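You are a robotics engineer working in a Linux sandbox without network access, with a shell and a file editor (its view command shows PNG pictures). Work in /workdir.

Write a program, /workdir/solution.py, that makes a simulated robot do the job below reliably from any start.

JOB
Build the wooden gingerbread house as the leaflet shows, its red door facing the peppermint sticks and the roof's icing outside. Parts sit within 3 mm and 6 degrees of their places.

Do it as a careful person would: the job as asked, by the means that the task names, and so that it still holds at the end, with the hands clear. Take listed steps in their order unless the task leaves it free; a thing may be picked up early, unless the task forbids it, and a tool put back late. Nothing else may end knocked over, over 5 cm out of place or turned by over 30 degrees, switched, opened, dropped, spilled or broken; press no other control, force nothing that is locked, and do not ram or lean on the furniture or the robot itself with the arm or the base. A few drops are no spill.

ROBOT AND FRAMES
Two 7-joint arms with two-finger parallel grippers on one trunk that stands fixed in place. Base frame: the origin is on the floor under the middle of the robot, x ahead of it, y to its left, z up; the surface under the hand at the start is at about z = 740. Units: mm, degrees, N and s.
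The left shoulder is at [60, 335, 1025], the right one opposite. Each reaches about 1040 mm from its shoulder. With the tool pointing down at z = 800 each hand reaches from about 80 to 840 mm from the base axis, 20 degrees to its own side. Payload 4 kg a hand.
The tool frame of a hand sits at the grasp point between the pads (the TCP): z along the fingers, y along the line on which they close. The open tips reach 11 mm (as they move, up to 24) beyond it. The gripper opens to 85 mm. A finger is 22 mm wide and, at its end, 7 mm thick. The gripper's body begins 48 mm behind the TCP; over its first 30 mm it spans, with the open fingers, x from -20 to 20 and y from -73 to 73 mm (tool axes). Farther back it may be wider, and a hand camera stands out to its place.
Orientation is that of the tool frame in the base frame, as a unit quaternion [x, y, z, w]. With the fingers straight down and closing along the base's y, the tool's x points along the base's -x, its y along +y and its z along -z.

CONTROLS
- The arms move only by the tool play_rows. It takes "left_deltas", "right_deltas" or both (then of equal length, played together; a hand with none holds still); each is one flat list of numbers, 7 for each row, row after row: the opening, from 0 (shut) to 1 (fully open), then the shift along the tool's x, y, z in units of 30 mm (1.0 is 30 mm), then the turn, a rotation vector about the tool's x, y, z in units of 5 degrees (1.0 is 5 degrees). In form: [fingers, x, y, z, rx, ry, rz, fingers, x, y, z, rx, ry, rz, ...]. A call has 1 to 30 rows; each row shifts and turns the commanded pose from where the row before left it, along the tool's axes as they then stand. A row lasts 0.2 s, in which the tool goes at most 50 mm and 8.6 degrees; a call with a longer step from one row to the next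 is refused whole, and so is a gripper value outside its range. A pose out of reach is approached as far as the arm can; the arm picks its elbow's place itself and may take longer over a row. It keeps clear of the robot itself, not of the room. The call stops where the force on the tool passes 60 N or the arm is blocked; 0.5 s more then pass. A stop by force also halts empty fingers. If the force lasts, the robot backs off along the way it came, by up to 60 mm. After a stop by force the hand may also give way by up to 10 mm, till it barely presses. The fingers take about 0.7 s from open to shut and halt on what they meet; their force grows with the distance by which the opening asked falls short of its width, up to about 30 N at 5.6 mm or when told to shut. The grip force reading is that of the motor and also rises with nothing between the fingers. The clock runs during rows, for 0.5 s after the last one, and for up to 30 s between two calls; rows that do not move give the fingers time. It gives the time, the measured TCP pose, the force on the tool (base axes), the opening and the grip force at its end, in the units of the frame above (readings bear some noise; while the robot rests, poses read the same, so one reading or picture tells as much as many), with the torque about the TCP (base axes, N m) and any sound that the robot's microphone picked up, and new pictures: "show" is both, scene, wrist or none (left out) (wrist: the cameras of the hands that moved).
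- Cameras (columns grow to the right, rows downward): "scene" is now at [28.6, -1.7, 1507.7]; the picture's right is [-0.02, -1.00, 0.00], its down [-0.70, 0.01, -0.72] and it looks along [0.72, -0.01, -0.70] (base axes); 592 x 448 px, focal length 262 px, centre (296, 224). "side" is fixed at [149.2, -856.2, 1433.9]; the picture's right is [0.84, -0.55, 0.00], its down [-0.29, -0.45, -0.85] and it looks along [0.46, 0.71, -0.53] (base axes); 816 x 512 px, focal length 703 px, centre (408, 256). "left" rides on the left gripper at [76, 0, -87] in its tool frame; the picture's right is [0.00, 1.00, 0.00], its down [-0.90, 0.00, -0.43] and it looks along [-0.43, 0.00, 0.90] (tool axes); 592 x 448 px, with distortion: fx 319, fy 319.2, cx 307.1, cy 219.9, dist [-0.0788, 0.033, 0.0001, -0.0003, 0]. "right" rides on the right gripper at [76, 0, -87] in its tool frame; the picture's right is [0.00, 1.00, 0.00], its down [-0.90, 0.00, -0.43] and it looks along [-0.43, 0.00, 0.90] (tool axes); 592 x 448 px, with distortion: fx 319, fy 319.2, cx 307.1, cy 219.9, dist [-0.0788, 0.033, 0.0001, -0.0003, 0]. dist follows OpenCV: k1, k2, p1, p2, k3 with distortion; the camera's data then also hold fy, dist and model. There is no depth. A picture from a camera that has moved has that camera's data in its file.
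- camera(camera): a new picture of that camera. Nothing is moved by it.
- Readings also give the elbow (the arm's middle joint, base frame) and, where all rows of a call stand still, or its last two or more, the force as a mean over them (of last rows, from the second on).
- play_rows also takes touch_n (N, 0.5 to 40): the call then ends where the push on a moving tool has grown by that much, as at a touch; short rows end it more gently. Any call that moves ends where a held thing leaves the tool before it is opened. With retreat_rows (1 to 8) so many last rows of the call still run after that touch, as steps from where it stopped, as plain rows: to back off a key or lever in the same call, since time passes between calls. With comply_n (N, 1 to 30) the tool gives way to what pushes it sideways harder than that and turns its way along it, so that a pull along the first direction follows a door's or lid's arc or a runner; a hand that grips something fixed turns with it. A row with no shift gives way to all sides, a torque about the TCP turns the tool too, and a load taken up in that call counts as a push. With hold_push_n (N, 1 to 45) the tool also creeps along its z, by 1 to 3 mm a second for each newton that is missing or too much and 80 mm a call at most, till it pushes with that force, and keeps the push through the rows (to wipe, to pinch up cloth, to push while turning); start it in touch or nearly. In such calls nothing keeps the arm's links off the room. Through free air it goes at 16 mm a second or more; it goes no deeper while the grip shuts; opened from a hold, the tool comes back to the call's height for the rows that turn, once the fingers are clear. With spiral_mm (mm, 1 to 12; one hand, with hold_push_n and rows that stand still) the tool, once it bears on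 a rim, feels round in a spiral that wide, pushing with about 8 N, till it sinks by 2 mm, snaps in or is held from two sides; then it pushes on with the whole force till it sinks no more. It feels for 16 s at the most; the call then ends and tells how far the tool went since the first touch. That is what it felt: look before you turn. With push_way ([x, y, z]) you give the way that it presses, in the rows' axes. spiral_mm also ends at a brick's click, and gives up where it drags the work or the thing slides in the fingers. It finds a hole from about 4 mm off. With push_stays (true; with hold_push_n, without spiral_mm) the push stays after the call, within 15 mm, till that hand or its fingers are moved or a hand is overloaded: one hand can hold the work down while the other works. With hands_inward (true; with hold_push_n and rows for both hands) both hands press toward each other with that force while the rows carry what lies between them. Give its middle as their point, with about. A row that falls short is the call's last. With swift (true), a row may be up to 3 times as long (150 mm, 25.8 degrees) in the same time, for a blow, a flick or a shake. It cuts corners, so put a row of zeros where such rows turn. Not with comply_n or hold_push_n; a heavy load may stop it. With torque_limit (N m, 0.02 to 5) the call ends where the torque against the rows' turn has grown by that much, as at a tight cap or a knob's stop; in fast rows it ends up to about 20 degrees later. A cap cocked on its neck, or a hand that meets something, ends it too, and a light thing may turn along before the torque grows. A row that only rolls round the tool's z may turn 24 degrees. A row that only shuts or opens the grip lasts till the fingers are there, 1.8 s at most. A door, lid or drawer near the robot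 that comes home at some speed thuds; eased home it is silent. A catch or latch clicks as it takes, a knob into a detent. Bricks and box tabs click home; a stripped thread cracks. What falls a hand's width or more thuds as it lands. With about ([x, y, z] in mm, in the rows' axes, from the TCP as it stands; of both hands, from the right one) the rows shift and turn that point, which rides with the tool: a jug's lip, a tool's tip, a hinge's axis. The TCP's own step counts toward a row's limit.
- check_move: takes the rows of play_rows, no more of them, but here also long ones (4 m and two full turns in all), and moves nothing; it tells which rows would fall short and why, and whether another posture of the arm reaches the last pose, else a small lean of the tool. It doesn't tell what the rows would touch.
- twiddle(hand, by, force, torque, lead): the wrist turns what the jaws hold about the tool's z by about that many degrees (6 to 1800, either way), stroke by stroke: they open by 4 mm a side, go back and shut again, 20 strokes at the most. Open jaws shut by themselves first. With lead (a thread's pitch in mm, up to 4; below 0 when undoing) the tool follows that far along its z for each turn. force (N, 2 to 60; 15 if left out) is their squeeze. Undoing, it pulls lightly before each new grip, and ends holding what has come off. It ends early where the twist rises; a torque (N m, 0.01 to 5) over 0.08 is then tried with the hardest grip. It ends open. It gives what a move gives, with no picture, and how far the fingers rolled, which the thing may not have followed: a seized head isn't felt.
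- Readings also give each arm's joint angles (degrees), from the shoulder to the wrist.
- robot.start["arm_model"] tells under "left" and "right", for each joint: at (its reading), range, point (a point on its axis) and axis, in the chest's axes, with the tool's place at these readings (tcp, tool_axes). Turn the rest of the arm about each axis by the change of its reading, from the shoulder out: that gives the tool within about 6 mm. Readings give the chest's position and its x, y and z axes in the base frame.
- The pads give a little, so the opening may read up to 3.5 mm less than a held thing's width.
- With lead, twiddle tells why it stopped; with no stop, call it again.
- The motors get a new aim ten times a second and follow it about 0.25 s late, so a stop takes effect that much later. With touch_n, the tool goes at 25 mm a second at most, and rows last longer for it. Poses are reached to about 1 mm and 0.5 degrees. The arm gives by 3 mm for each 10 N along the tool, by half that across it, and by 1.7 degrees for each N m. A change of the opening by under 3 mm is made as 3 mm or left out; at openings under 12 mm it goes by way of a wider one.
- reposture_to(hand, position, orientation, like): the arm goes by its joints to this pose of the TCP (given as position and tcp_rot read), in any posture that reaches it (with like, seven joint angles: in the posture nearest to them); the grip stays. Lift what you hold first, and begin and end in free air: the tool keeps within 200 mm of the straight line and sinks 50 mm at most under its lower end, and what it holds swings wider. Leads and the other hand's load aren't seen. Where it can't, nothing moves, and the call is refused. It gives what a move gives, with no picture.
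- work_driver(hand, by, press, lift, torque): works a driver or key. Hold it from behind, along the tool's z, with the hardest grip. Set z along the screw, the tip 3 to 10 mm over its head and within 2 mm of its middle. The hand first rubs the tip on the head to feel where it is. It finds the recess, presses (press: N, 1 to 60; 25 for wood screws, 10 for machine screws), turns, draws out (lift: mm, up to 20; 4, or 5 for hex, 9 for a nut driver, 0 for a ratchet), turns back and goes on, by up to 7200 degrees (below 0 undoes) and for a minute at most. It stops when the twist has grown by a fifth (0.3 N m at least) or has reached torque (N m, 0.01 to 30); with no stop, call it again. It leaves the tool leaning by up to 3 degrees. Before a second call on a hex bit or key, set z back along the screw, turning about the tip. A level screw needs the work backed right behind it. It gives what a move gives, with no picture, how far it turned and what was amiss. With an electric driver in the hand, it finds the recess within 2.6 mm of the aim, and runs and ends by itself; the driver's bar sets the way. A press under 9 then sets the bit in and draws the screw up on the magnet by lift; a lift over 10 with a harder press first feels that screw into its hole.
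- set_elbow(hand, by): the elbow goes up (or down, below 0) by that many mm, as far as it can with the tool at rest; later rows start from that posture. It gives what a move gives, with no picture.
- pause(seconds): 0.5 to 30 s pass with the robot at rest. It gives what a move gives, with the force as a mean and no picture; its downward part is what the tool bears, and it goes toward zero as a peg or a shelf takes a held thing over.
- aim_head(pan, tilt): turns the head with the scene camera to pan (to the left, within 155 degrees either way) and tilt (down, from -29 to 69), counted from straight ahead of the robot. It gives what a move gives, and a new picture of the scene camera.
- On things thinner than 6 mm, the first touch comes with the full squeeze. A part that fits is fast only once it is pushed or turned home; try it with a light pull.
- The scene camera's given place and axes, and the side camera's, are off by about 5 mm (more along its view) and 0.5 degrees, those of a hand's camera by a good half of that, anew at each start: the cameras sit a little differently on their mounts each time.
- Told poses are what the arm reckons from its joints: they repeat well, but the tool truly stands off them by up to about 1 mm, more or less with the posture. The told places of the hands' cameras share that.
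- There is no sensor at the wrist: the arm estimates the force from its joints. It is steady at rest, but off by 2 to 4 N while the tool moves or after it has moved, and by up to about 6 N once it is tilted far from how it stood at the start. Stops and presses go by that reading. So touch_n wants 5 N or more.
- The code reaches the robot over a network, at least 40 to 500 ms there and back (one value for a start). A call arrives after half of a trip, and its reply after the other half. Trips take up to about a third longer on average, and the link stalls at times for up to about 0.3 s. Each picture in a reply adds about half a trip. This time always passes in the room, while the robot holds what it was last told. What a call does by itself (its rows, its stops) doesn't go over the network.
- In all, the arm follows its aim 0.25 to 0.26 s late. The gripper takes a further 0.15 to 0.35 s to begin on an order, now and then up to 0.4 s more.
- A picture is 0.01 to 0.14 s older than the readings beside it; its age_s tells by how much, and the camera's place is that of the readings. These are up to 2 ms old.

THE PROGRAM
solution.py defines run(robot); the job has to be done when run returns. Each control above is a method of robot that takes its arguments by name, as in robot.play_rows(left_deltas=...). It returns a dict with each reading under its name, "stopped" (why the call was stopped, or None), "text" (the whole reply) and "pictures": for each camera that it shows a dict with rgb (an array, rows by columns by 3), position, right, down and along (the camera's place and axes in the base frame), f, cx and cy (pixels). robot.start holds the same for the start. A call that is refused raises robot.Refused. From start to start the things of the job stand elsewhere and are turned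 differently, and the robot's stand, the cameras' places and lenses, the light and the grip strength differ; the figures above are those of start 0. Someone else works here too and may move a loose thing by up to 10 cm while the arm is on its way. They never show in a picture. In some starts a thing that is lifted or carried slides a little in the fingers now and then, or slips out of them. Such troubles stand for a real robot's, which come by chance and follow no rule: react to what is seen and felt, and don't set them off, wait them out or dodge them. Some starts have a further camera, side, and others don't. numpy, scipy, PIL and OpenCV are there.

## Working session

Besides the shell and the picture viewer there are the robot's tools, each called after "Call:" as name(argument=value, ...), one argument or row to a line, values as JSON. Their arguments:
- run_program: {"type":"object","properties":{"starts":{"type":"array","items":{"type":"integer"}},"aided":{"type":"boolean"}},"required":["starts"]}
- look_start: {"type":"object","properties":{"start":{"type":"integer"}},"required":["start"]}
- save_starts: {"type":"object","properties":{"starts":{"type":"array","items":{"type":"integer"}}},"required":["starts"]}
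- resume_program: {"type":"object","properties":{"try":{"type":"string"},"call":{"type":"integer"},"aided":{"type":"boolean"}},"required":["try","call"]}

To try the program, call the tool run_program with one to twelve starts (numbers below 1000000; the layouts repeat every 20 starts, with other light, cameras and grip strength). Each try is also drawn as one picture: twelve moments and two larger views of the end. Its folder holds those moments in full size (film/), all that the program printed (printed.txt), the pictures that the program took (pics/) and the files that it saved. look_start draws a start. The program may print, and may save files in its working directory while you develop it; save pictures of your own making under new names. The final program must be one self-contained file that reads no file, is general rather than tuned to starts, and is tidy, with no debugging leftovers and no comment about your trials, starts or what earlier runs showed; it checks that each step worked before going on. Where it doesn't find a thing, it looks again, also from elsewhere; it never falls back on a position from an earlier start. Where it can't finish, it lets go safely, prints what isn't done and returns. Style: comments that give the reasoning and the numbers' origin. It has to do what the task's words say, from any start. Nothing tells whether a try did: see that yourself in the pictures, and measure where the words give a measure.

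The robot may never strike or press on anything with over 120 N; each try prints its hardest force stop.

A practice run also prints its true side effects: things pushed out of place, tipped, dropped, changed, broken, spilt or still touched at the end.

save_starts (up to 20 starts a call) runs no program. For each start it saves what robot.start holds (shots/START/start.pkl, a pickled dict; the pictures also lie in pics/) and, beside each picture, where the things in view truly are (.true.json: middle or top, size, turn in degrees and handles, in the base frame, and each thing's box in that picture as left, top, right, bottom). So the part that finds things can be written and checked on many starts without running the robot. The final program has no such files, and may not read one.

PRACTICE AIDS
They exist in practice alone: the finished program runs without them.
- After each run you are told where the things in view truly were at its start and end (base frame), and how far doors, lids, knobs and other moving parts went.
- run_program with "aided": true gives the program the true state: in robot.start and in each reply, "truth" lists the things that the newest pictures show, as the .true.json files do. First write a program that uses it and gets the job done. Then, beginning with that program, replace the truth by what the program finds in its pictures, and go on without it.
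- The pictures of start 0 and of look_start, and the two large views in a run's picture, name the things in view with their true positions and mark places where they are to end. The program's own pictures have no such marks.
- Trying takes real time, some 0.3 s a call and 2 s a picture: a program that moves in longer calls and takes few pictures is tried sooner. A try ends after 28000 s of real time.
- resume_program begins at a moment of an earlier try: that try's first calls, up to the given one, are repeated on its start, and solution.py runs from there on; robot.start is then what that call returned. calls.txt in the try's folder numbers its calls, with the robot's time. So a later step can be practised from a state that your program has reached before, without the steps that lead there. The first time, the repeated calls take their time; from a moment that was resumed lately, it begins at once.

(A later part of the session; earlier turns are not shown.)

```bash
cd /workdir && ls -la . src dev runs && cat src/a_geom.py src/b_models.py
```

```text
.:
total 80
drwxr-xr-x 10 agent agent  4096 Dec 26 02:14 .
drwxr-xr-x 22 root  root   4096 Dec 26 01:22 ..
drwxr-xr-x  2 agent agent  4096 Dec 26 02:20 __pycache__
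drwxr-xr-x  2 agent agent  4096 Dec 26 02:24 dev
drwxr-xr-x  2 agent agent  4096 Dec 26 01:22 pics
drwxr-xr-x 16 agent agent  4096 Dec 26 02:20 runs
drwxr-xr-x 22 agent agent  4096 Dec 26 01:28 shots
-rw-r--r--  1 agent agent 39404 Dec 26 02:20 solution.py
drwxr-xr-x  2 agent agent  4096 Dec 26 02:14 src
drwxr-xr-x  3 agent agent  4096 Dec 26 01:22 start0
drwxr-xr-x  2 agent agent  4096 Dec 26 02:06 v

dev:
total 124
drwxr-xr-x  2 agent agent 4096 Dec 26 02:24 .
drwxr-xr-x 10 agent agent 4096 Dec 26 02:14 ..
-rw-r--r--  1 agent agent 3874 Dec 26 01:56 base.py
-rw-r--r--  1 agent agent 1335 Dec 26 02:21 cal.py
-rw-r--r--  1 agent agent  617 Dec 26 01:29 e1.py
-rw-r--r--  1 agent agent 1567 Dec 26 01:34 e2.py
-rw-r--r--  1 agent agent 1707 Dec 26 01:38 e3.py
-rw-r--r--  1 agent agent 1782 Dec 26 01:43 e4.py
-rw-r--r--  1 agent agent 6232 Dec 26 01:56 e5.py
-rw-r--r--  1 agent agent 2397 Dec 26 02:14 e6.py
-rw-r--r--  1 agent agent 1213 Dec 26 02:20 e7.py
-rw-r--r--  1 agent agent 3478 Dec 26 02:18 lib.py
-rw-r--r--  1 agent agent  788 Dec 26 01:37 logm.py
-rwxr-xr-x  1 agent agent  190 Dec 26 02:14 mk.sh
-rw-r--r--  1 agent agent  592 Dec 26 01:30 mont.py
-rw-r--r--  1 agent agent 1508 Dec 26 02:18 mounts.pkl
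-rw-r--r--  1 agent agent  907 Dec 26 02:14 rec.py
-rw-r--r--  1 agent agent 4367 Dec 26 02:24 shapes.py
-rw-r--r--  1 agent agent  728 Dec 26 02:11 t1.py
-rw-r--r--  1 agent agent 3485 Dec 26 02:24 t10.py
-rw-r--r--  1 agent agent  884 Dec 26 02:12 t2.py
-rw-r--r--  1 agent agent 1839 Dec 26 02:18 t3.py
-rw-r--r--  1 agent agent  446 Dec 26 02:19 t4.py
-rw-r--r--  1 agent agent 1235 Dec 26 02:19 t5.py
-rw-r--r--  1 agent agent  450 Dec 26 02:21 t6.py
-rw-r--r--  1 agent agent  185 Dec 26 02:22 t7.py
-rw-r--r--  1 agent agent 1733 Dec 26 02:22 t8.py
-rw-r--r--  1 agent agent 1032 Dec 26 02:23 t9.py
-rw-r--r--  1 agent agent 1587 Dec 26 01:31 vis.py

runs:
total 64
drwxr-xr-x 16 agent agent 4096 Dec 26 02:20 .
drwxr-xr-x 10 agent agent 4096 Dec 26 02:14 ..
drwxr-xr-x  4 agent agent 4096 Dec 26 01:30 002_start0
drwxr-xr-x  4 agent agent 4096 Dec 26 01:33 003_start0
drwxr-xr-x  4 agent agent 4096 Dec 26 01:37 004_start0
drwxr-xr-x  4 agent agent 4096 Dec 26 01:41 005_start0
drwxr-xr-x  4 agent agent 4096 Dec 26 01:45 006_start0
drwxr-xr-x  4 agent agent 4096 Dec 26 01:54 007_start0
drwxr-xr-x  4 agent agent 4096 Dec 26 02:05 008_start1
drwxr-xr-x  4 agent agent 4096 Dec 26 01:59 008_start19
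drwxr-xr-x  4 agent agent 4096 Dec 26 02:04 008_start3
drwxr-xr-x  4 agent agent 4096 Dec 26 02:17 009_start0
drwxr-xr-x  4 agent agent 4096 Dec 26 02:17 009_start15
drwxr-xr-x  4 agent agent 4096 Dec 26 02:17 009_start16
drwxr-xr-x  4 agent agent 4096 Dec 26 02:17 009_start19
drwxr-xr-x  4 agent agent 4096 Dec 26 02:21 010_start19

src:
total 56
drwxr-xr-x  2 agent agent  4096 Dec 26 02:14 .
drwxr-xr-x 10 agent agent  4096 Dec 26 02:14 ..
-rw-r--r--  1 agent agent  1457 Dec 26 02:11 a_geom.py
-rw-r--r--  1 agent agent 13309 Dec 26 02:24 b_models.py
-rw-r--r--  1 agent agent 12773 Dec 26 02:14 c_vision.py
-rw-r--r--  1 agent agent  3512 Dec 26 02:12 d_kit.py
-rw-r--r--  1 agent agent  7926 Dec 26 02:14 e_arm.py
import functools
import itertools

import cv2
import numpy as np
from scipy.optimize import least_squares
from scipy.spatial import ConvexHull
from scipy.spatial.transform import Rotation

# ---------------------------------------------------------------- poses
# A pose is a 4 x 4 matrix; lengths are in mm and angles in degrees.


def vec(*values):
    return np.array(values, float)


def unit(v):
    return v / np.maximum(np.linalg.norm(v, axis=-1, keepdims=True), 1e-9)


def pose(position=(0, 0, 0), rotation=None):
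    T = np.eye(4)
    T[:3, 3] = position
    if rotation is not None:
        T[:3, :3] = rotation
    return T


def shift(x=0.0, y=0.0, z=0.0):
    return pose((x, y, z))


def turn(x=0.0, y=0.0, z=0.0):
    """The turn with this rotation vector."""
    return pose(rotation=cv2.Rodrigues(np.radians(vec(x, y, z)))[0])


def step_pose(step):
    """The pose for six numbers: a shift and a rotation vector."""
    return shift(*step[:3]) @ turn(*step[3:])


def pose_step(T):
    return np.r_[T[:3, 3], Rotation.from_matrix(T[:3, :3]).as_rotvec(degrees=True)]


def inverse(T):
    return pose(-T[:3, :3].T @ T[:3, 3], T[:3, :3].T)


def apply(T, points):
    return np.asarray(points) @ T[:3, :3].T + T[:3, 3]


def apart(A, B):
    """How far two poses are apart: mm and degrees."""
    step = pose_step(inverse(A) @ B)
    return np.linalg.norm(step[:3]), np.linalg.norm(step[3:])


UP = vec(0, 0, 1)
FINGERS_DOWN = turn(y=180)

# ---------------------------------------------------------------- shapes
# The kit's and the gripper's measures were taken from hand-camera pictures. A part's own frame
# has z up and its origin where the part meets the top of its holder; plates are thin along x.

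# Colours as a top face shows them, for a camera that shows the snow base as 200, 200, 200.
PAINTS = dict(snow=(200, 200, 200), hole=(85, 85, 85), oak=(170, 135, 100), slot=(60, 45, 30),
              board=(90, 76, 62), table=(95, 70, 56), ginger=(145, 82, 45), icing=(215, 215, 215),
              pane=(210, 165, 65), door=(150, 40, 36), brick=(135, 42, 36), fir=(55, 110, 68),
              red=(175, 62, 62), yellow=(200, 170, 55), green=(70, 130, 88), stripe=(170, 55, 55),
              hand=(45, 45, 50), pad=(55, 55, 60))
PAINT = {name: number for number, name in enumerate(PAINTS)}
COLOURS = np.array(list(PAINTS.values()), np.float32)
TAB = 12.0      # every tab, peg and tenon goes this deep into its holder
PLATE = 6.0     # thickness of the plates
TEXELS = 4      # per mm, of the painted faces


def along(corners, spacing):
    """Points about `spacing` apart along pairs of corners, and the direction at each."""
    points, ways = [], []
    for a, b in corners:
        count = max(1, int(round(np.linalg.norm(b - a) / spacing)))
        points.append(a + np.outer((np.arange(count) + 0.5) / count, b - a))
        ways.append(np.tile(unit(b - a), (count, 1)))
    return np.vstack(points), np.vstack(ways)


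def ring(points):
    return list(zip(points, np.roll(points, -1, 0)))


class Solid:
    """A convex piece, stretched between polygons that have equally many corners."""

    def __init__(self, paint, *polygons):
        polygons = [np.array(p, float) for p in polygons]
        self.paint = PAINT[paint]
        self.corners = np.vstack(polygons)
        self.planes = np.unique(ConvexHull(self.corners).equations.round(5), axis=0)
        self.lines = [line for p in polygons for line in ring(p)]
        self.lines += [line for a, b in zip(polygons, polygons[1:]) for line in zip(a, b)]


def prism(paint, outline, low=-PLATE / 2, high=PLATE / 2):
    """An outline in y and z, drawn out along x."""
    return Solid(paint, *([(x, y, z) for y, z in outline] for x in (low, high)))


def rectangle(left, right, low, high):
    return np.array([(left, low), (right, low), (right, high), (left, high)], float)


def box(paint, x, y, z):
    return prism(paint, rectangle(*y, *z), *x)


def circle(x, y, radius, sides=16):
    a = np.linspace(0, 2 * np.pi, sides, endpoint=False)
    return np.c_[x + radius * np.cos(a), y + radius * np.sin(a)]


def turned(paint, *levels, sides=16):
    """A round piece about z, from (radius, height) pairs."""
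    return Solid(paint, *(np.c_[circle(0, 0, r, sides), np.full(sides, z)] for r, z in levels))


def mirrored(outline):
    return np.array(outline, float) * (-1, 1)


def stroke(line, width):
    """The outline of a line of icing."""
    across = unit(np.gradient(line, axis=0))[:, ::-1] * (-width / 2, width / 2)
    return np.vstack([line + across, (line - across)[::-1]])


class Print:
    """Polygons painted on the face where coordinate `axis` equals `level`."""

    def __init__(self, axis, level, *figures):
        self.axis, self.level = axis, level
        self.others = [k for k in range(3) if k != axis]
        corners = np.vstack([polygon for _, polygon in figures])
        self.low = corners.min(0) - 1
        size = ((corners.max(0) + 1 - self.low) * TEXELS).astype(int)
        self.texture = np.full(size[::-1], -1, np.int16)
        self.lines = []
        for paint, polygon in figures:
            fine = np.round((polygon - self.low) * TEXELS * 16).astype(np.int32)
            cv2.fillPoly(self.texture, [fine], PAINT[paint], shift=4)
            self.lines += ring(np.insert(np.array(polygon, float), axis, level, 1))

    def paint_over(self, points, paints):
        texel = np.round((points[:, self.others] - self.low) * TEXELS).astype(int)
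        on = np.flatnonzero((abs(points[:, self.axis] - self.level) < 0.02) & (texel >= 0).all(1)
                            & (texel < self.texture.shape[::-1]).all(1))
        found = self.texture[texel[on, 1], texel[on, 0]]
        paints[on[found >= 0]] = found[found >= 0]


class Stripes:
    """The two red bands that wind round a peppermint stick."""

    def __init__(self, radius, low, high, period, width, start):
        self.low, self.high, self.period, self.width, self.start = low, high, period, width, start
        z = np.linspace(low, high, 49)
        self.lines = []
        for offset in (0, width, period, period + width):
            a = np.pi * (z - start - offset) / period
            helix = np.c_[radius * np.cos(a), radius * np.sin(a), z]
            self.lines += zip(helix, helix[1:])

    def paint_over(self, points, paints):
        x, y, z = points.T
        phase = (z - self.start - self.period * np.arctan2(y, x) / np.pi) % self.period
        paints[(phase < self.width) & (z > self.low) & (z < self.high)] = PAINT['stripe']


class Shape:
    """Convex solids with prints on them."""

    def __init__(self, solids, prints=(), spacing=1.5):
        self.solids, self.prints, self.spacing = solids, prints, spacing
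        self.corners = np.vstack([s.corners for s in solids])
        self.low, self.high = self.corners.min(0), self.corners.max(0)
        self.middle = (self.low + self.high) / 2
        self.radius = np.linalg.norm(self.corners - self.middle, axis=1).max()

    def edges(self):
        return along([line for piece in (*self.solids, *self.prints) for line in piece.lines], self.spacing)

    def frame(self):
        """Points along the solids' edges: where two convex solids meet, an edge of one is in the other."""
        points = along([line for solid in self.solids for line in solid.lines], max(3, self.radius / 40))[0]
        points = np.vstack([self.corners, points])
        return points[np.unique(np.round(points / 2), axis=0, return_index=True)[1]]

    def gap(self, points, limit):
        """How near these points come (a little too near off corners), if nearer than `limit`."""
        points = points[((points > self.low - limit) & (points < self.high + limit)).all(1)]
        if not len(points):
            return limit
        return min(limit, *((s.planes[:, :3] @ points.T + s.planes[:, 3:]).max(0).min() for s in self.solids))


def tab(width, paint='ginger'):
    """A plate's tab; its end is chamfered by 1 mm."""
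    levels = ((1, -TAB), (0, 1 - TAB), (0, 0))
    return Solid(paint, *(np.c_[rectangle(c - PLATE / 2, PLATE / 2 - c, c - width / 2, width / 2 - c), np.full(4, z)]
                          for c, z in levels))


def windows(near, far, low, high):
    """Two windows, one on each side: a white frame with four yellow panes."""
    figures = []
    y, z = (near + far) / 2, (low + high) / 2
    for side in (1, -1):
        figures.append(('icing', rectangle(near, far, low, high) * (side, 1)))
        for ys, zs in itertools.product(((near + 2, y - 0.6), (y + 0.6, far - 2)), ((low + 2, z - 0.6), (z + 0.6, high - 2))):
            figures.append(('pane', rectangle(*ys, *zs) * (side, 1)))
    return figures


# The roof rests on the gables' slopes, with its lower edge in the corner of their hooks.
HOOK = vec(65.5, 65.0)
APEX = 118.0
SLOPE = np.degrees(np.arctan2(APEX - HOOK[1], HOOK[0]))


def gable(with_door):
    hook = [(57, 49.5), (76.5, 66), (72.6, 70.5), (57, 57.3)]
    solids = [tab(60), prism('ginger', rectangle(-57, 57, 0, 57.3)), prism('ginger', hook), prism('ginger', mirrored(hook)),
              prism('ginger', [(-57, 57.3), (57, 57.3), HOOK, (0, APEX), HOOK * (-1, 1)])]
    if with_door:
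        arch = [(15 * np.cos(a), 39 + 15 * np.sin(a)) for a in np.linspace(0, np.pi, 9)]
        solids.append(prism('door', [(-15, 0), (15, 0), *arch], -6, -3))
        return Shape(solids, [Print(0, -3, *windows(24.5, 46, 24, 51))])
    return Shape(solids, [Print(0, x, *windows(9, 37, 25, 52)) for x in (-3, 3)])


def wall():
    return Shape([tab(44), prism('ginger', rectangle(-41, 41, 0, 66))],
                 [Print(0, x, *windows(7.5, 29.5, 20, 47)) for x in (-3, 3)])


def tree():
    tiers = ((23, 6, 11, 28), (18, 28, 7, 48), (13, 48, 0.2, 71))
    return Shape([tab(16), prism('fir', rectangle(-12, 12, 0, 6))]
                 + [prism('fir', [(-a, low), (a, low), (b, high), (-b, high)]) for a, low, b, high in tiers])


ROOF_LENGTH = 83.0


def roof():
    top = ROOF_LENGTH - TAB
    y = np.linspace(-60, 60, 61)
    icing = [('icing', stroke(np.c_[y, top - 16 * (row + 1) - 11 * abs(np.sin(np.pi * (y + 10 * row) / 20))], 2.2))
             for row in range(4)]
    return Shape([box('ginger', (-3, 3), (-62.5, 62.5), (-TAB, top - 11)),
                  box('ginger', (-3, 3), (-62.5, -10), (top - 11, top)), box('ginger', (-3, 3), (10, 62.5), (top - 11, top)),
                  box('ginger', (3, 8), (-41, 41), (top - 47, top - 39))], [Print(0, -3, *icing)])


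def chimney():
    half = [(0, 17), (16.5, 4.5), (16.5, 47), (0, 47)]
    return Shape([prism('brick', half, -15.5, 15.5), prism('brick', mirrored(half), -15.5, 15.5),
                  box('brick', (-7, 7), (-8.25, 8.25), (-TAB, 17)), box('icing', (-15.5, 15.5), (-16.5, 16.5), (47, 52))], spacing=1)


def stick():
    return Shape([turned('icing', (5, -TAB), (6, 1 - TAB), (6, 48))], spacing=1)


def gumdrop(colour):
    return Shape([turned(colour, (3, -11.5), (4, -10.5), (4, 0)), turned(colour, (11, 0), (10, 15), (8, 19.5), (4, 21))], spacing=1)


def slot(x, y, length_x, length_y):
    return rectangle(x - length_x / 2, x + length_x / 2, y - length_y / 2, y + length_y / 2)


def snow_base():
    holes = [slot(75, 0, 6.6, 60.8), slot(-15, 0, 6.6, 60.8), circle(-80, 0, 4.4)]
    for side in (1, -1):
        holes += [slot(30, 50 * side, 44.6, 6.6), slot(-22, 98 * side, 6.6, 16.8),
                  circle(-47, 32 * side, 6.4), circle(-76, 80 * side, 4.4)]
    return Shape([box('snow', (-100, 100), (-125, 125), (-20, 0))], [Print(2, 0, *(('hole', h) for h in holes))], 2)


def slotted_block(holes):
    return Shape([box('oak', (-125, 125), (-78, 78), (-18, 0))], [Print(2, 0, *(('slot', h) for h in holes))], 2)


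def link(a, b, thickness, width):
    """A bar of the finger linkage from joint a to joint b (y, z in the tool's frame)."""
    way = unit(b - a) * thickness / 2
    across = way[::-1] * (-1, 1)
    return [a - way + across, a - way - across, b + way - across, b + way + across], width / 2


def finger_tip(opening):
    """How far the tips reach beyond the TCP: each finger swings on a link of 57.5 mm."""
    return np.sqrt(57.5 ** 2 - (opening / 2 - 5.7) ** 2) - 33.3


@functools.lru_cache(maxsize=None)
def gripper(opening):
    """The hand in the tool's frame; the first two solids are the pads."""
    y, tip = opening / 2, finger_tip(opening)
    knuckle = vec(y + 7.5, tip - 44.5)
    heel = knuckle + (18, -6.5)
    crank = vec(30.6, -83.8)
    swing = np.radians(46) * (1 - opening / 85)
    crank_end = crank + 31.8 * vec(np.cos(swing - 0.13), np.sin(swing - 0.13))
    pieces = [(rectangle(y, y + 6.5, tip - 37.5, tip), 11),
              (rectangle(y + 6.5, y + 10.5, tip - 37.5, tip - 8), 8),
              ([(y + 1.5, tip - 37.5), (y + 10.5, tip - 30), heel + (6, 3), heel + (3, -6), (y + 1.5, tip - 50)], 13.5),
              link(vec(13.2, -77.8), knuckle, 12, 39), link(crank_end, heel, 12, 27), link(crank, crank_end, 14, 27)]
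    solids = [prism('hand' if k else 'pad', np.array(outline, float) * (side, 1), -half, half)
              for k, (outline, half) in enumerate(pieces) for side in (1, -1)]
    solids += [box('hand', (-16, 16), (-24, 24), (-100, -49)), box('hand', (-30, 30), (-38, 38), (-100, -75)),
               turned('hand', (39, -135), (39, -97), sides=10), turned('hand', (48, -340), (48, -135), sides=10),
               box('hand', (-57, -33), (-15, 15), (-122, -80)), box('hand', (30, 83), (-47, 47), (-160, -133)),
               box('hand', (63, 98), (-15, 15), (-118, -88))]
    return Shape(solids, spacing=1)


class Body:
    """A shape that stands somewhere, on its own or on (or in the hand of) another body."""

    def __init__(self, name, shape, local, parent=None):
        self.name, self.shape, self.local, self.parent = name, shape, local, parent

    @property
    def pose(self):
        return self.local if self.parent is None else self.parent.pose @ self.local

    def put(self, T, parent):
        self.parent = parent
        self.local = T if parent is None else inverse(parent.pose) @ T

    @property
    def middle(self):
        return apply(self.pose, self.shape.middle)


def clearance(shape, T, bodies, limit):
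    """The least gap, up to `limit`, between a shape at pose T and the bodies; below 0 they overlap."""
    back = inverse(T)
    for body in bodies:
        relative = back @ body.pose
        middle = apply(relative, body.shape.middle)
        if np.linalg.norm(middle - np.clip(middle, shape.low, shape.high)) < body.shape.radius + limit:
            limit = shape.gap(apply(relative, body.shape.frame), limit)
            limit = body.shape.gap(apply(inverse(relative), shape.frame), limit)
    return limit
```

```bash
cd /workdir && cat src/c_vision.py
```

```text
# ---------------------------------------------------------------- seeing

class View:
    """A picture with its camera. `mount` is the correction of the camera's told pose."""

    def __init__(self, picture, mount=np.eye(4), white=(200, 200, 200)):
        axes = np.array([picture[k] for k in ('right', 'down', 'along')], float).T
        self.told = pose(picture['position'], Rotation.from_matrix(axes).as_matrix())
        self.pose = self.told @ mount
        self.focal = vec(picture['f'], picture.get('fy', picture['f']))
        self.centre = vec(picture['cx'], picture['cy']) - PIXEL_CENTRE
        self.dist = np.array(picture.get('dist', np.zeros(5)), float)
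        self.raw = np.asarray(picture['rgb'], np.float32)
        self.rgb = cv2.GaussianBlur(self.raw, (0, 0), 0.6) * (200 / np.array(white, np.float32))
        self.size = np.array(self.rgb.shape[1::-1])

    def distort(self, x, y):
        k1, k2, p1, p2, k3 = self.dist
        r2 = np.minimum(x * x + y * y, 4)
        gain = 1 + r2 * (k1 + r2 * (k2 + r2 * k3))
        return x * gain + 2 * p1 * x * y + p2 * (r2 + 2 * x * x), y * gain + p1 * (r2 + 2 * y * y) + 2 * p2 * x * y

    def project(self, points):
        local = apply(inverse(self.pose), points)
        depth = np.maximum(local[..., 2], 1e-3)
        return np.stack(self.distort(local[..., 0] / depth, local[..., 1] / depth), -1) * self.focal + self.centre

    def rays(self, pixels):
        aim = (pixels - self.centre) / self.focal
        flat = aim.copy()
        for _ in range(6):
            flat += aim - np.stack(self.distort(flat[..., 0], flat[..., 1]), -1)
        return unit(np.concatenate([flat, np.ones_like(flat[..., :1])], -1)) @ self.pose[:3, :3].T

    def shows(self, pixels, margin=2):
        return ((pixels > margin) & (pixels < self.size - 1 - margin)).all(-1)

    def sample(self, pixels, image=None):
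        """The picture's values at these pixels (at most 30000 by 30000 of them)."""
        image = self.rgb if image is None else image
        grid = np.clip(pixels, -10, 5000).astype(np.float32).reshape(len(pixels), -1, 2)
        values = cv2.remap(image, grid, None, cv2.INTER_LINEAR, borderMode=cv2.BORDER_REPLICATE)
        return values.reshape(pixels.shape[:-1] + image.shape[2:])


PIXEL_CENTRE = 0.5


def cast(view, pixels, bodies):
    """What these pixels ought to show: distance, index of the body (or -1), paint and colour."""
    rays = view.rays(pixels)
    distance = np.full(len(rays), 1e5)
    owner = np.full(len(rays), -1)
    paint = np.full(len(rays), PAINT['table'])
    upward = np.ones(len(rays))
    for index, body in enumerate(bodies):
        T, shape = body.pose, body.shape
        eye = apply(inverse(T), view.pose[:3, 3])
        to_middle = body.middle - view.pose[:3, 3]
        beyond = to_middle @ to_middle - shape.radius ** 2
        near = np.flatnonzero(rays @ to_middle > np.sqrt(beyond)) if beyond > 0 else np.arange(len(rays))
        if not len(near):
            continue
        local = rays[near] @ T[:3, :3]
        for solid in shape.solids:
            height = solid.planes[:, :3] @ eye + solid.planes[:, 3]
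            facing = height > 0
            if not facing.any():
                continue
            closing = -solid.planes[:, :3] @ local.T
            entries = height[facing, None] / np.maximum(closing[facing], 1e-9)
            enter = entries.max(0)
            leave = (height[~facing, None] / np.minimum(closing[~facing], -1e-9)).min(0)
            hit = np.flatnonzero((enter < leave) & (enter < distance[near]))
            rows = near[hit]
            distance[rows], owner[rows], paint[rows] = enter[hit], index, solid.paint
            upward[rows] = (solid.planes[facing, :3] @ T[2, :3])[entries[:, hit].argmax(0)]
        if shape.prints:
            hit = np.flatnonzero(owner[near] == index)
            paints = paint[near[hit]]
            for figure in shape.prints:
                figure.paint_over(eye + local[hit] * distance[near[hit], None], paints)
            paint[near[hit]] = paints
    # The light comes from above: upright faces show about 0.6 of a top face's brightness.
    return distance, owner, paint, COLOURS[paint] * (0.62 + 0.38 * np.maximum(upward, -0.5))[:, None]


def tint_first(contrast):
    """Plays down brightness, which shadows change, against tint, which they don't."""
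    return contrast - 0.6 * contrast.mean(-1, keepdims=True)


class Edges:
    """The edges of some bodies that a view ought to show, and the like edges near them in its picture."""

    CANDIDATES = 3

    def __init__(self, view, bodies, scene, reach):
        self.view = view
        points = np.vstack([apply(b.pose, b.shape.edges[0]) for b in bodies])
        ways = np.vstack([b.shape.edges[1] @ b.pose[:3, :3].T for b in bodies])
        pixels = view.project(points)
        tangent = view.project(points + ways) - pixels
        distance = np.linalg.norm(points - view.pose[:3, 3], axis=1)
        # Edges that point at the camera tell nothing; of the others, one point in 3 px is enough.
        speed = np.linalg.norm(tangent, axis=1)
        spacing = np.concatenate([np.full(len(b.shape.edges[0]), b.shape.spacing) for b in bodies])
        keep = view.shows(pixels, 4) & (speed * distance > 0.25 * view.focal[0])
        keep &= (np.arange(len(points)) * 0.618034) % 1 < speed * spacing / 3
        keep[keep] = cast(view, pixels[keep], scene)[0] > distance[keep] - 0.3
        points, pixels, normal = points[keep], pixels[keep], unit(tangent[keep])[:, ::-1] * (-1, 1)
        # Only clean steps count, with one colour for 1.7 px on either side.
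        beside = pixels[:, None] + vec(-1.7, -0.4, 0.4, 1.7)[:, None] * normal[:, None]
        _, owner, paint, colour = cast(view, beside.reshape(-1, 2), scene)
        colour = colour.reshape(-1, 4, 3)
        contrast = tint_first((colour[:, 2] - colour[:, 1]) / (colour[:, 2] + colour[:, 1]))
        wider = tint_first((colour[:, 3] - colour[:, 0]) / (colour[:, 3] + colour[:, 0]))
        strength = np.linalg.norm(contrast, axis=1)
        keep = (strength > 0.1) & (np.linalg.norm(wider - contrast, axis=1) < 0.5 * strength)
        # The hands are modelled roughly, but for their pads.
        unsure = [PAINT['hand']] if bodies[0].name == 'hand' else [PAINT['hand'], PAINT['pad']]
        keep &= ~np.isin(paint.reshape(-1, 4), unsure).any(1)
        self.points, self.pixels, self.normal = points[keep], pixels[keep], normal[keep]
        self.count = keep.sum()
        self.found = self.merit = np.zeros((0, self.CANDIDATES))
        if self.count:
            self.search(contrast[keep], reach)

    def search(self, contrast, reach):
        """Looks across each edge, `reach` px either way, for steps of the expected colour."""
        across = np.arange(-reach - 2, reach + 2.1, 0.5)
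        line = self.pixels[:, None] + across[:, None] * self.normal[:, None]
        tangent = self.normal[:, None, ::-1] * (1, -1)
        profile = sum(self.view.sample(line + k * tangent) for k in (-1.2, 0, 1.2)) / 3
        before, after = profile[:, :-6], profile[:, 6:]
        strength = np.linalg.norm(contrast, axis=1, keepdims=True)
        seen = tint_first((after - before) / (after + before + 16))
        agreeing = (seen * contrast[:, None]).sum(2) / strength
        merit = np.clip(agreeing / np.minimum(0.5 * strength, 0.15), 0, 1) * (agreeing / (np.linalg.norm(seen, axis=2) + 0.01)) ** 2
        level = (after + before).mean(1) + 16
        slope = ((profile[:, 5:-1] - profile[:, 1:-5]) * (tint_first(contrast) / level)[:, None]).sum(2)
        left, middle, right = slope[:, :-2], slope[:, 1:-1], slope[:, 2:]
        merit = np.where((middle > left) & (middle >= right) & (merit[:, 1:-1] > 0.25), merit[:, 1:-1], 0)
        place = across[4:-4] + 0.25 * (left - right) / np.minimum(left + right - 2 * middle, -1e-9)
        best = np.argsort(-merit * (1 - 0.3 * abs(across[4:-4]) / reach), axis=1)[:, :self.CANDIDATES]
        self.found, self.merit = np.take_along_axis(place, best, 1), np.take_along_axis(merit, best, 1)

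    def rates(self, frame):
        """How many px each edge moves across itself per mm and degree of a step in `frame`."""
        moved = (apply(frame @ step_pose(step) @ inverse(frame), self.points) for step in np.eye(6) * 0.02)
        return np.stack([((self.view.project(p) - self.pixels) * self.normal).sum(1) / 0.02 for p in moved], 1)


class Fit:
    """Moves a body, with what rides on it, till its edges lie on those in the pictures.

    `doubt` is how far off it may be (mm and degrees, along and about the axes of `frame`).
    Afterwards `match` is the share of its edges that were found within a pixel, `count` their
    number, `step` the move and `information` the inverse covariance that the pictures alone give.
    """

    NOISE = 1.0     # px; about three times the scatter, as neighbours on an edge err alike

    def __init__(self, body, views, scene, doubt, frame=None, riders=(), reaches=(6, 3)):
        start = body.pose
        frame = start if frame is None else frame
        prior = np.diag(1 / np.array(doubt, float) ** 2)
        self.step, self.match, self.count, self.information = np.zeros(6), 0.0, 0, np.zeros((6, 6))
        for reach in reaches:
            self.edges = [Edges(view, [body, *riders], scene, reach) for view in views]
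            self.count = sum(e.count for e in self.edges)
            if self.count < 8:
                self.match = 0.0
                break
            rates = np.vstack([e.rates(frame @ step_pose(self.step)) for e in self.edges])
            found = np.vstack([e.found for e in self.edges])
            merit = np.vstack([e.merit for e in self.edges])
            self.step = self.step + self.solve(rates, found, merit, prior, reach)
            body.put(frame @ step_pose(self.step) @ inverse(frame) @ start, body.parent)

    def solve(self, rates, found, merit, prior, reach):
        """Weighted least squares, in which each edge's pull narrows on its nearest candidate."""
        change = np.zeros(6)
        for width in np.r_[np.geomspace(0.7 * reach, 0.6, 10), 0.6, 0.6]:
            miss = found - (rates @ change)[:, None]
            like = merit * np.exp(-0.5 * (miss / width) ** 2)
            share = like / (like.sum(1, keepdims=True) + 0.15)
            weight = 1 / max(self.NOISE, width) ** 2
            self.information = weight * (rates.T * share.sum(1)) @ rates
            change = np.linalg.solve(self.information + prior, weight * rates.T @ (share * found).sum(1) - prior @ self.step)
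        self.match = ((merit > 0) & (abs(miss) < 1)).any(1).mean()
        return change


def sweep(view, body, riders, scene, span, turns, step):
    """Slides and turns a flat holder to where the picture is most like it; gives the likeness (-1 to 1).

    The pattern is the holder with its parts and a 25 mm rim of the board, as this view would show them.
    """
    T, shape = body.pose, body.shape
    rim = [np.linspace(low - 25, high + 25, 24) for low, high in zip(shape.low[:2], shape.high[:2])]
    pixels = view.project(apply(T, [(x, y, 0) for x in rim[0] for y in rim[1]]))
    ground = Body('ground', Shape([box('board', (-400, 400), (-400, 400), (-30, shape.low[2]))]), T)
    distance, owner, _, colour = cast(view, pixels, [ground, body, *riders])
    points = apply(inverse(T), view.pose[:3, 3] + view.rays(pixels) * distance[:, None])[owner >= 0]
    pattern = tint_first(np.log(colour[owner >= 0]))
    blur = 0.4 * step * view.focal[0] / np.linalg.norm(T[:3, 3] - view.pose[:3, 3])
    image = tint_first(np.log(cv2.GaussianBlur(view.rgb, (0, 0), blur) + 10))
    grid = np.stack(np.meshgrid(*(np.arange(0, n, 4.0) for n in view.size)), -1)
    hands = [b for b in scene if b.name == 'hand']
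    free = (cast(view, grid.reshape(-1, 2), hands)[1] < 0).reshape(grid.shape[:2]).astype(np.float32)
    offsets = np.arange(-span, span + 0.1, step)
    offsets = np.array([(x, y, 0) for x in offsets for y in offsets])
    best = -1.0
    for yaw in turns:
        at = view.project(apply(T @ turn(z=yaw), points) + offsets[:, None])
        weight = (view.shows(at) * view.sample(at / 4, free))[..., None]
        total = weight.sum(1, keepdims=True) + 1
        seen = view.sample(at, image)
        seen, expected = (c - (c * weight).sum(1, keepdims=True) / total for c in (seen, pattern))
        likeness = (weight * seen * expected).sum((1, 2)) / np.sqrt(
            (weight * seen ** 2).sum((1, 2)) * (weight * expected ** 2).sum((1, 2)) + 1e-6)
        likeness *= np.minimum(1, total[:, 0, 0] / (0.45 * len(points)))
        if likeness.max() > best:
            best = likeness.max()
            body.put(pose(offsets[likeness.argmax()]) @ T @ turn(z=yaw), None)
    return best
```

```bash
cd /workdir && cat src/d_kit.py src/e_arm.py
```

```text
# ---------------------------------------------------------------- the kit

TABLE_Z = 740.0     # as the task gives it; the pictures then tell the true height
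BOARD = 14.0        # thickness of the pastry board
HOUSE_X = 30.0      # the middle of the house, on the base


class Part(Body):
    """A part of the house. `seat` is its pose on its block and `place` its pose on the base."""

    def __init__(self, name, kind, shape, block, seat, place):
        super().__init__(name, shape, seat, block)
        self.kind, self.block, self.seat, self.place = kind, block, seat, place


def roof_place(side, slope=SLOPE):
    """A roof panel with the lower edge of its back in the hooks of one side (1 is the left)."""
    return (shift(HOUSE_X, side * HOOK[0], HOOK[1]) @ turn(z=-90 * side) @ turn(y=90 - slope)
            @ shift(-PLATE / 2, 0, TAB))


class Kit:
    """The base, the two slotted blocks and the parts, in the order of the leaflet's steps.

    The base's x axis points from the sticks' holes to the house, so the door looks along -x.
    """

    def __init__(self, where):
        self.base = Body('snow base', snow_base(), where)
        self.board = Body('board', Shape([box('board', (-160, 160), (-380, 380), (-BOARD, 0))]), where @ shift(10, 0, -20))
        self.table = Body('table', Shape([box('table', (-210, 600), (-1500, 630), (-40, 0))]), shift(z=-BOARD), self.board)
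        left = Body('left block', slotted_block(
            [slot(x, 0, 6.6, width) for x, width in ((105, 60.8), (55, 60.8), (5, 44.8), (-45, 44.8))]
            + [slot(-100, y, 6.6, 16.8) for y in (-40, 40)]), where @ shift(10, 250, -2))
        right = Body('right block', slotted_block(
            [slot(105, 0, 6.6, 125.8), slot(55, 0, 6.6, 125.8), slot(-5, 0, 14.8, 17.3)]
            + [circle(-45, y, 6.4) for y in (-55, 55)] + [circle(-100, y, 4.4) for y in (-55, 0, 55)]), where @ shift(10, -250, -2))
        self.blocks = dict(left=left, right=right)
        self.parts = [
            Part('window gable', 'gable', gable(False), left, shift(105), shift(75)),
            Part('door gable', 'gable', gable(True), left, shift(55), shift(-15)),
            Part('right wall', 'wall', wall(), left, shift(5), shift(HOUSE_X, -50) @ turn(z=-90)),
            Part('left wall', 'wall', wall(), left, shift(-45), shift(HOUSE_X, 50) @ turn(z=-90)),
            Part('right roof panel', 'roof', roof(), right, shift(55), roof_place(-1)),
            Part('left roof panel', 'roof', roof(), right, shift(105), roof_place(1)),
            Part('chimney', 'chimney', chimney(), right, shift(-5), shift(HOUSE_X, 0, 108.5)),
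            Part('left stick', 'stick', stick(), right, shift(-45, 55), shift(-47, 32)),
            Part('right stick', 'stick', stick(), right, shift(-45, -55), shift(-47, -32)),
            Part('left tree', 'tree', tree(), left, shift(-100, -40), shift(-22, 98)),
            Part('right tree', 'tree', tree(), left, shift(-100, 40), shift(-22, -98)),
            Part('red gumdrop', 'gumdrop', gumdrop('red'), right, shift(-100, -55), shift(-76, 80)),
            Part('yellow gumdrop', 'gumdrop', gumdrop('yellow'), right, shift(-100, 55), shift(-80, 0)),
            Part('green gumdrop', 'gumdrop', gumdrop('green'), right, shift(-100, 0), shift(-76, -80))]

    def on(self, holder):
        return [part for part in self.parts if part.parent is holder]

    @property
    def bodies(self):
        return [self.table, self.board, self.base, *self.blocks.values(), *self.parts]


# ---------------------------------------------------------------- moving

class Trouble(Exception):
    """A step didn't go as planned; the caller looks again and decides what to do."""


def hand_pose(position, yaw, lean=(0, 0)):
    """Fingers down, turned by `yaw` about the vertical, then leaned by a level rotation vector."""
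    return pose(position) @ turn(*lean) @ turn(z=yaw) @ FINGERS_DOWN


class Arm:
    """One arm with its gripper and its camera."""

    # A posture well inside all joint ranges, elbow up and outward (the two arms read alike
    # in mirrored postures). With the elbow straight up the arm may flip over at its shoulder.
    POSTURE = [-15.0, 38.0, -55.0, 95.0, 32.0, 65.0, 55.0]

    def __init__(self, robot, name):
        self.robot, self.name = robot, name
        self.side = 1 if name == 'left' else -1
        self.hand = Body('hand', gripper(85), np.eye(4))
        self.mount, self.white = np.eye(4), vec(200, 200, 200)
        self.read(robot.start)
        self.opening = min(self.width, 85)
        self.trust(self.at, 0.3, 0.08)

    @property
    def at(self):
        return self.hand.local

    def read(self, reply):
        self.reply = reply
        self.width = reply[self.name + '_grip_width']
        self.joints = np.array(reply[self.name + '_joint angles'])
        self.hand.local = pose(reply[self.name + '_position'], Rotation.from_quat(reply[self.name + '_tcp_rot']).as_matrix())
        self.hand.shape = gripper(int(np.clip(round(self.width), 0, 85)))

    # Rows add to the commanded pose, which isn't told, and friction in the joints stops the tool
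    # about 0.5 mm off it. So `aim` follows the commanded pose with a Kalman filter over the readings.

    def trust(self, T, mm, degrees):
        self.aim = T.copy()
        self.spread = np.diag([mm ** 2] * 3 + [degrees ** 2] * 3)

    def advance(self, T, free):
        way = T[:3, 3] - self.aim[:3, 3]
        carry = np.eye(6)
        carry[:3, 3:] = np.radians(np.cross(np.eye(3), way).T)
        self.spread = carry @ self.spread @ carry.T + np.diag([0.03 ** 2] * 3 + [0.005 ** 2] * 3)
        self.aim = T.copy()
        if free and np.linalg.norm(way) > 8:
            miss = np.r_[self.at[:3, 3] - T[:3, 3], pose_step(self.at @ inverse(T))[3:]]
            gain = self.spread @ np.linalg.inv(self.spread + np.diag([0.5 ** 2] * 3 + [0.15 ** 2] * 3))
            self.spread = self.spread - gain @ self.spread
            step = gain @ miss
            self.aim = pose(T[:3, 3] + step[:3], (turn(*step[3:]) @ T)[:3, :3])

    def rows(self, waypoints, step, swing):
        """Rows along straight lines through the waypoints, and the pose after each row."""
        rows, poses, last = [], [], self.aim
        for goal in waypoints:
            way, about = goal[:3, 3] - last[:3, 3], pose_step(inverse(last) @ goal)[3:]
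            count = int(max(1, np.ceil(np.linalg.norm(way) / step), np.ceil(np.linalg.norm(about) / swing)))
            for _ in range(count):
                move = last[:3, :3].T @ way / count
                rows.append([self.opening / 85, *(move / 30), *(about / count / 5)])
                last = last @ step_pose(np.r_[move, about / count])
                poses.append(last)
        return rows, poses

    def deltas(self, rows):
        return {self.name + '_deltas': [float(value) for row in rows for value in row]}

    def can_follow(self, waypoints):
        rows, _ = self.rows(waypoints, 400, 80)
        return 'would fall short' not in self.robot.check_move(**self.deltas(rows[:30]))['text']

    def move(self, *waypoints, step=40.0, swing=8.0, touch=None, **options):
        """Goes through the waypoints. With `touch` (N) it stops at a touch and then gives True."""
        rows, poses = self.rows(waypoints, step, swing)
        if touch:
            options['touch_n'] = touch
        for first in range(0, len(rows), 30):
            self.read(self.robot.play_rows(**self.deltas(rows[first:first + 30]), **options))
            end, stopped = poses[first:first + 30][-1], self.reply['stopped']
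            if stopped and "row's line" in stopped:
                way = unit(end[:3, 3] - self.aim[:3, 3])
                self.advance(pose(way * ((self.at[:3, 3] - self.aim[:3, 3]) @ way)) @ self.aim, False)
                self.spread[:3, :3] += np.outer(way, way)
                return True
            off = apart(self.at, end)
            if stopped or off[0] > 12 or off[1] > 4 or 'out of reach' in self.reply['text']:
                self.trust(self.at, 1.0, 0.3)
                raise Trouble(stopped or 'the %s hand fell short of its aim' % self.name)
            self.advance(end, not touch and off[0] < 2.5 and first + 30 >= len(rows))
        return False

    def grip(self, opening):
        self.opening = min(opening, 85)
        self.move(self.aim)

    def settle(self, goal):
        """Comes to the goal and then pushes the aim on by what friction has left over."""
        self.move(goal, step=10)
        for _ in range(3):
            miss = goal[:3, 3] - self.at[:3, 3]
            if np.linalg.norm(miss[:2]) < 0.3:
                break
            self.move(shift(*np.clip(miss[:2], -1, 1)) @ self.aim)

    def reposture(self, goal, like):
        self.read(self.robot.reposture_to(hand=self.name, position=goal[:3, 3].tolist(), like=list(like),
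                                          orientation=Rotation.from_matrix(goal[:3, :3]).as_quat().tolist()))
        self.trust(self.at, 0.5, 0.15)

    def look(self):
        return View(self.robot.camera(camera=self.name)['pictures'][self.name], self.mount, self.white)

    def yaw_and_lean(self, T):
        """The arguments of hand_pose for T. The last joint can't pass its stop, which it meets when the
        hand is turned some 35 degrees inward from yaw 0, so yaw counts on from there."""
        axis = np.cross(-UP, T[:3, 2])
        lean = unit(axis) * np.degrees(np.arctan2(np.linalg.norm(axis), -T[2, 2]))
        level = turn(*-lean) @ T @ FINGERS_DOWN
        yaw = np.degrees(np.arctan2(level[1, 0], level[0, 0]))
        return self.side * ((self.side * yaw + 40) % 360 - 40), lean[:2]

    def between(self, A, B):
        """Waypoints from A to B that turn the way which the last joint allows."""
        (yaw_a, lean_a), (yaw_b, lean_b) = self.yaw_and_lean(A), self.yaw_and_lean(B)
        count = int(max(abs(yaw_b - yaw_a), np.linalg.norm(lean_b - lean_a)) / 40) + 1
        return [hand_pose(A[:3, 3] + s * (B[:3, 3] - A[:3, 3]), yaw_a + s * (yaw_b - yaw_a), lean_a + s * (lean_b - lean_a))
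                for s in np.arange(1, count + 1) / count]


def calibrate(arm, base, shots, with_pads):
    """Finds how a hand's camera sits on its mount, and with that where the base is.

    Each shot is a view, the tool's pose then, and the fit of a body in it: of the base, which stands
    level and still while the hand turns over it, or of the hand's own pads.
    """
    start = base.pose

    def misses(x):
        out = [x[:3] / 4, x[3:6] / 0.4, pose_step(start @ step_pose(x[6:]))[3:5] / 0.05]
        for view, tool, seen, whiten, is_base in shots:
            if is_base or with_pads:
                expected = inverse(view.told @ step_pose(x[:6])) @ (start @ step_pose(x[6:]) if is_base else tool)
                out.append(whiten @ pose_step(inverse(seen) @ expected))
        return np.concatenate(out)

    x = least_squares(misses, np.zeros(12), loss='soft_l1').x
    arm.mount = step_pose(x[:6])
    base.put(start @ step_pose(x[6:]), None)
    return misses(x)


def shot(view, tool, body, fit, mm, degrees):
    """A record for calibrate; mm and degrees are the error that the picture can't show."""
    covariance = np.linalg.inv(fit.information + np.eye(6) * 1e-3) + np.diag([mm ** 2] * 3 + [degrees ** 2] * 3)
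    return view, tool, inverse(view.pose) @ body.pose, np.linalg.inv(np.linalg.cholesky(covariance)), body.name != 'hand'
```

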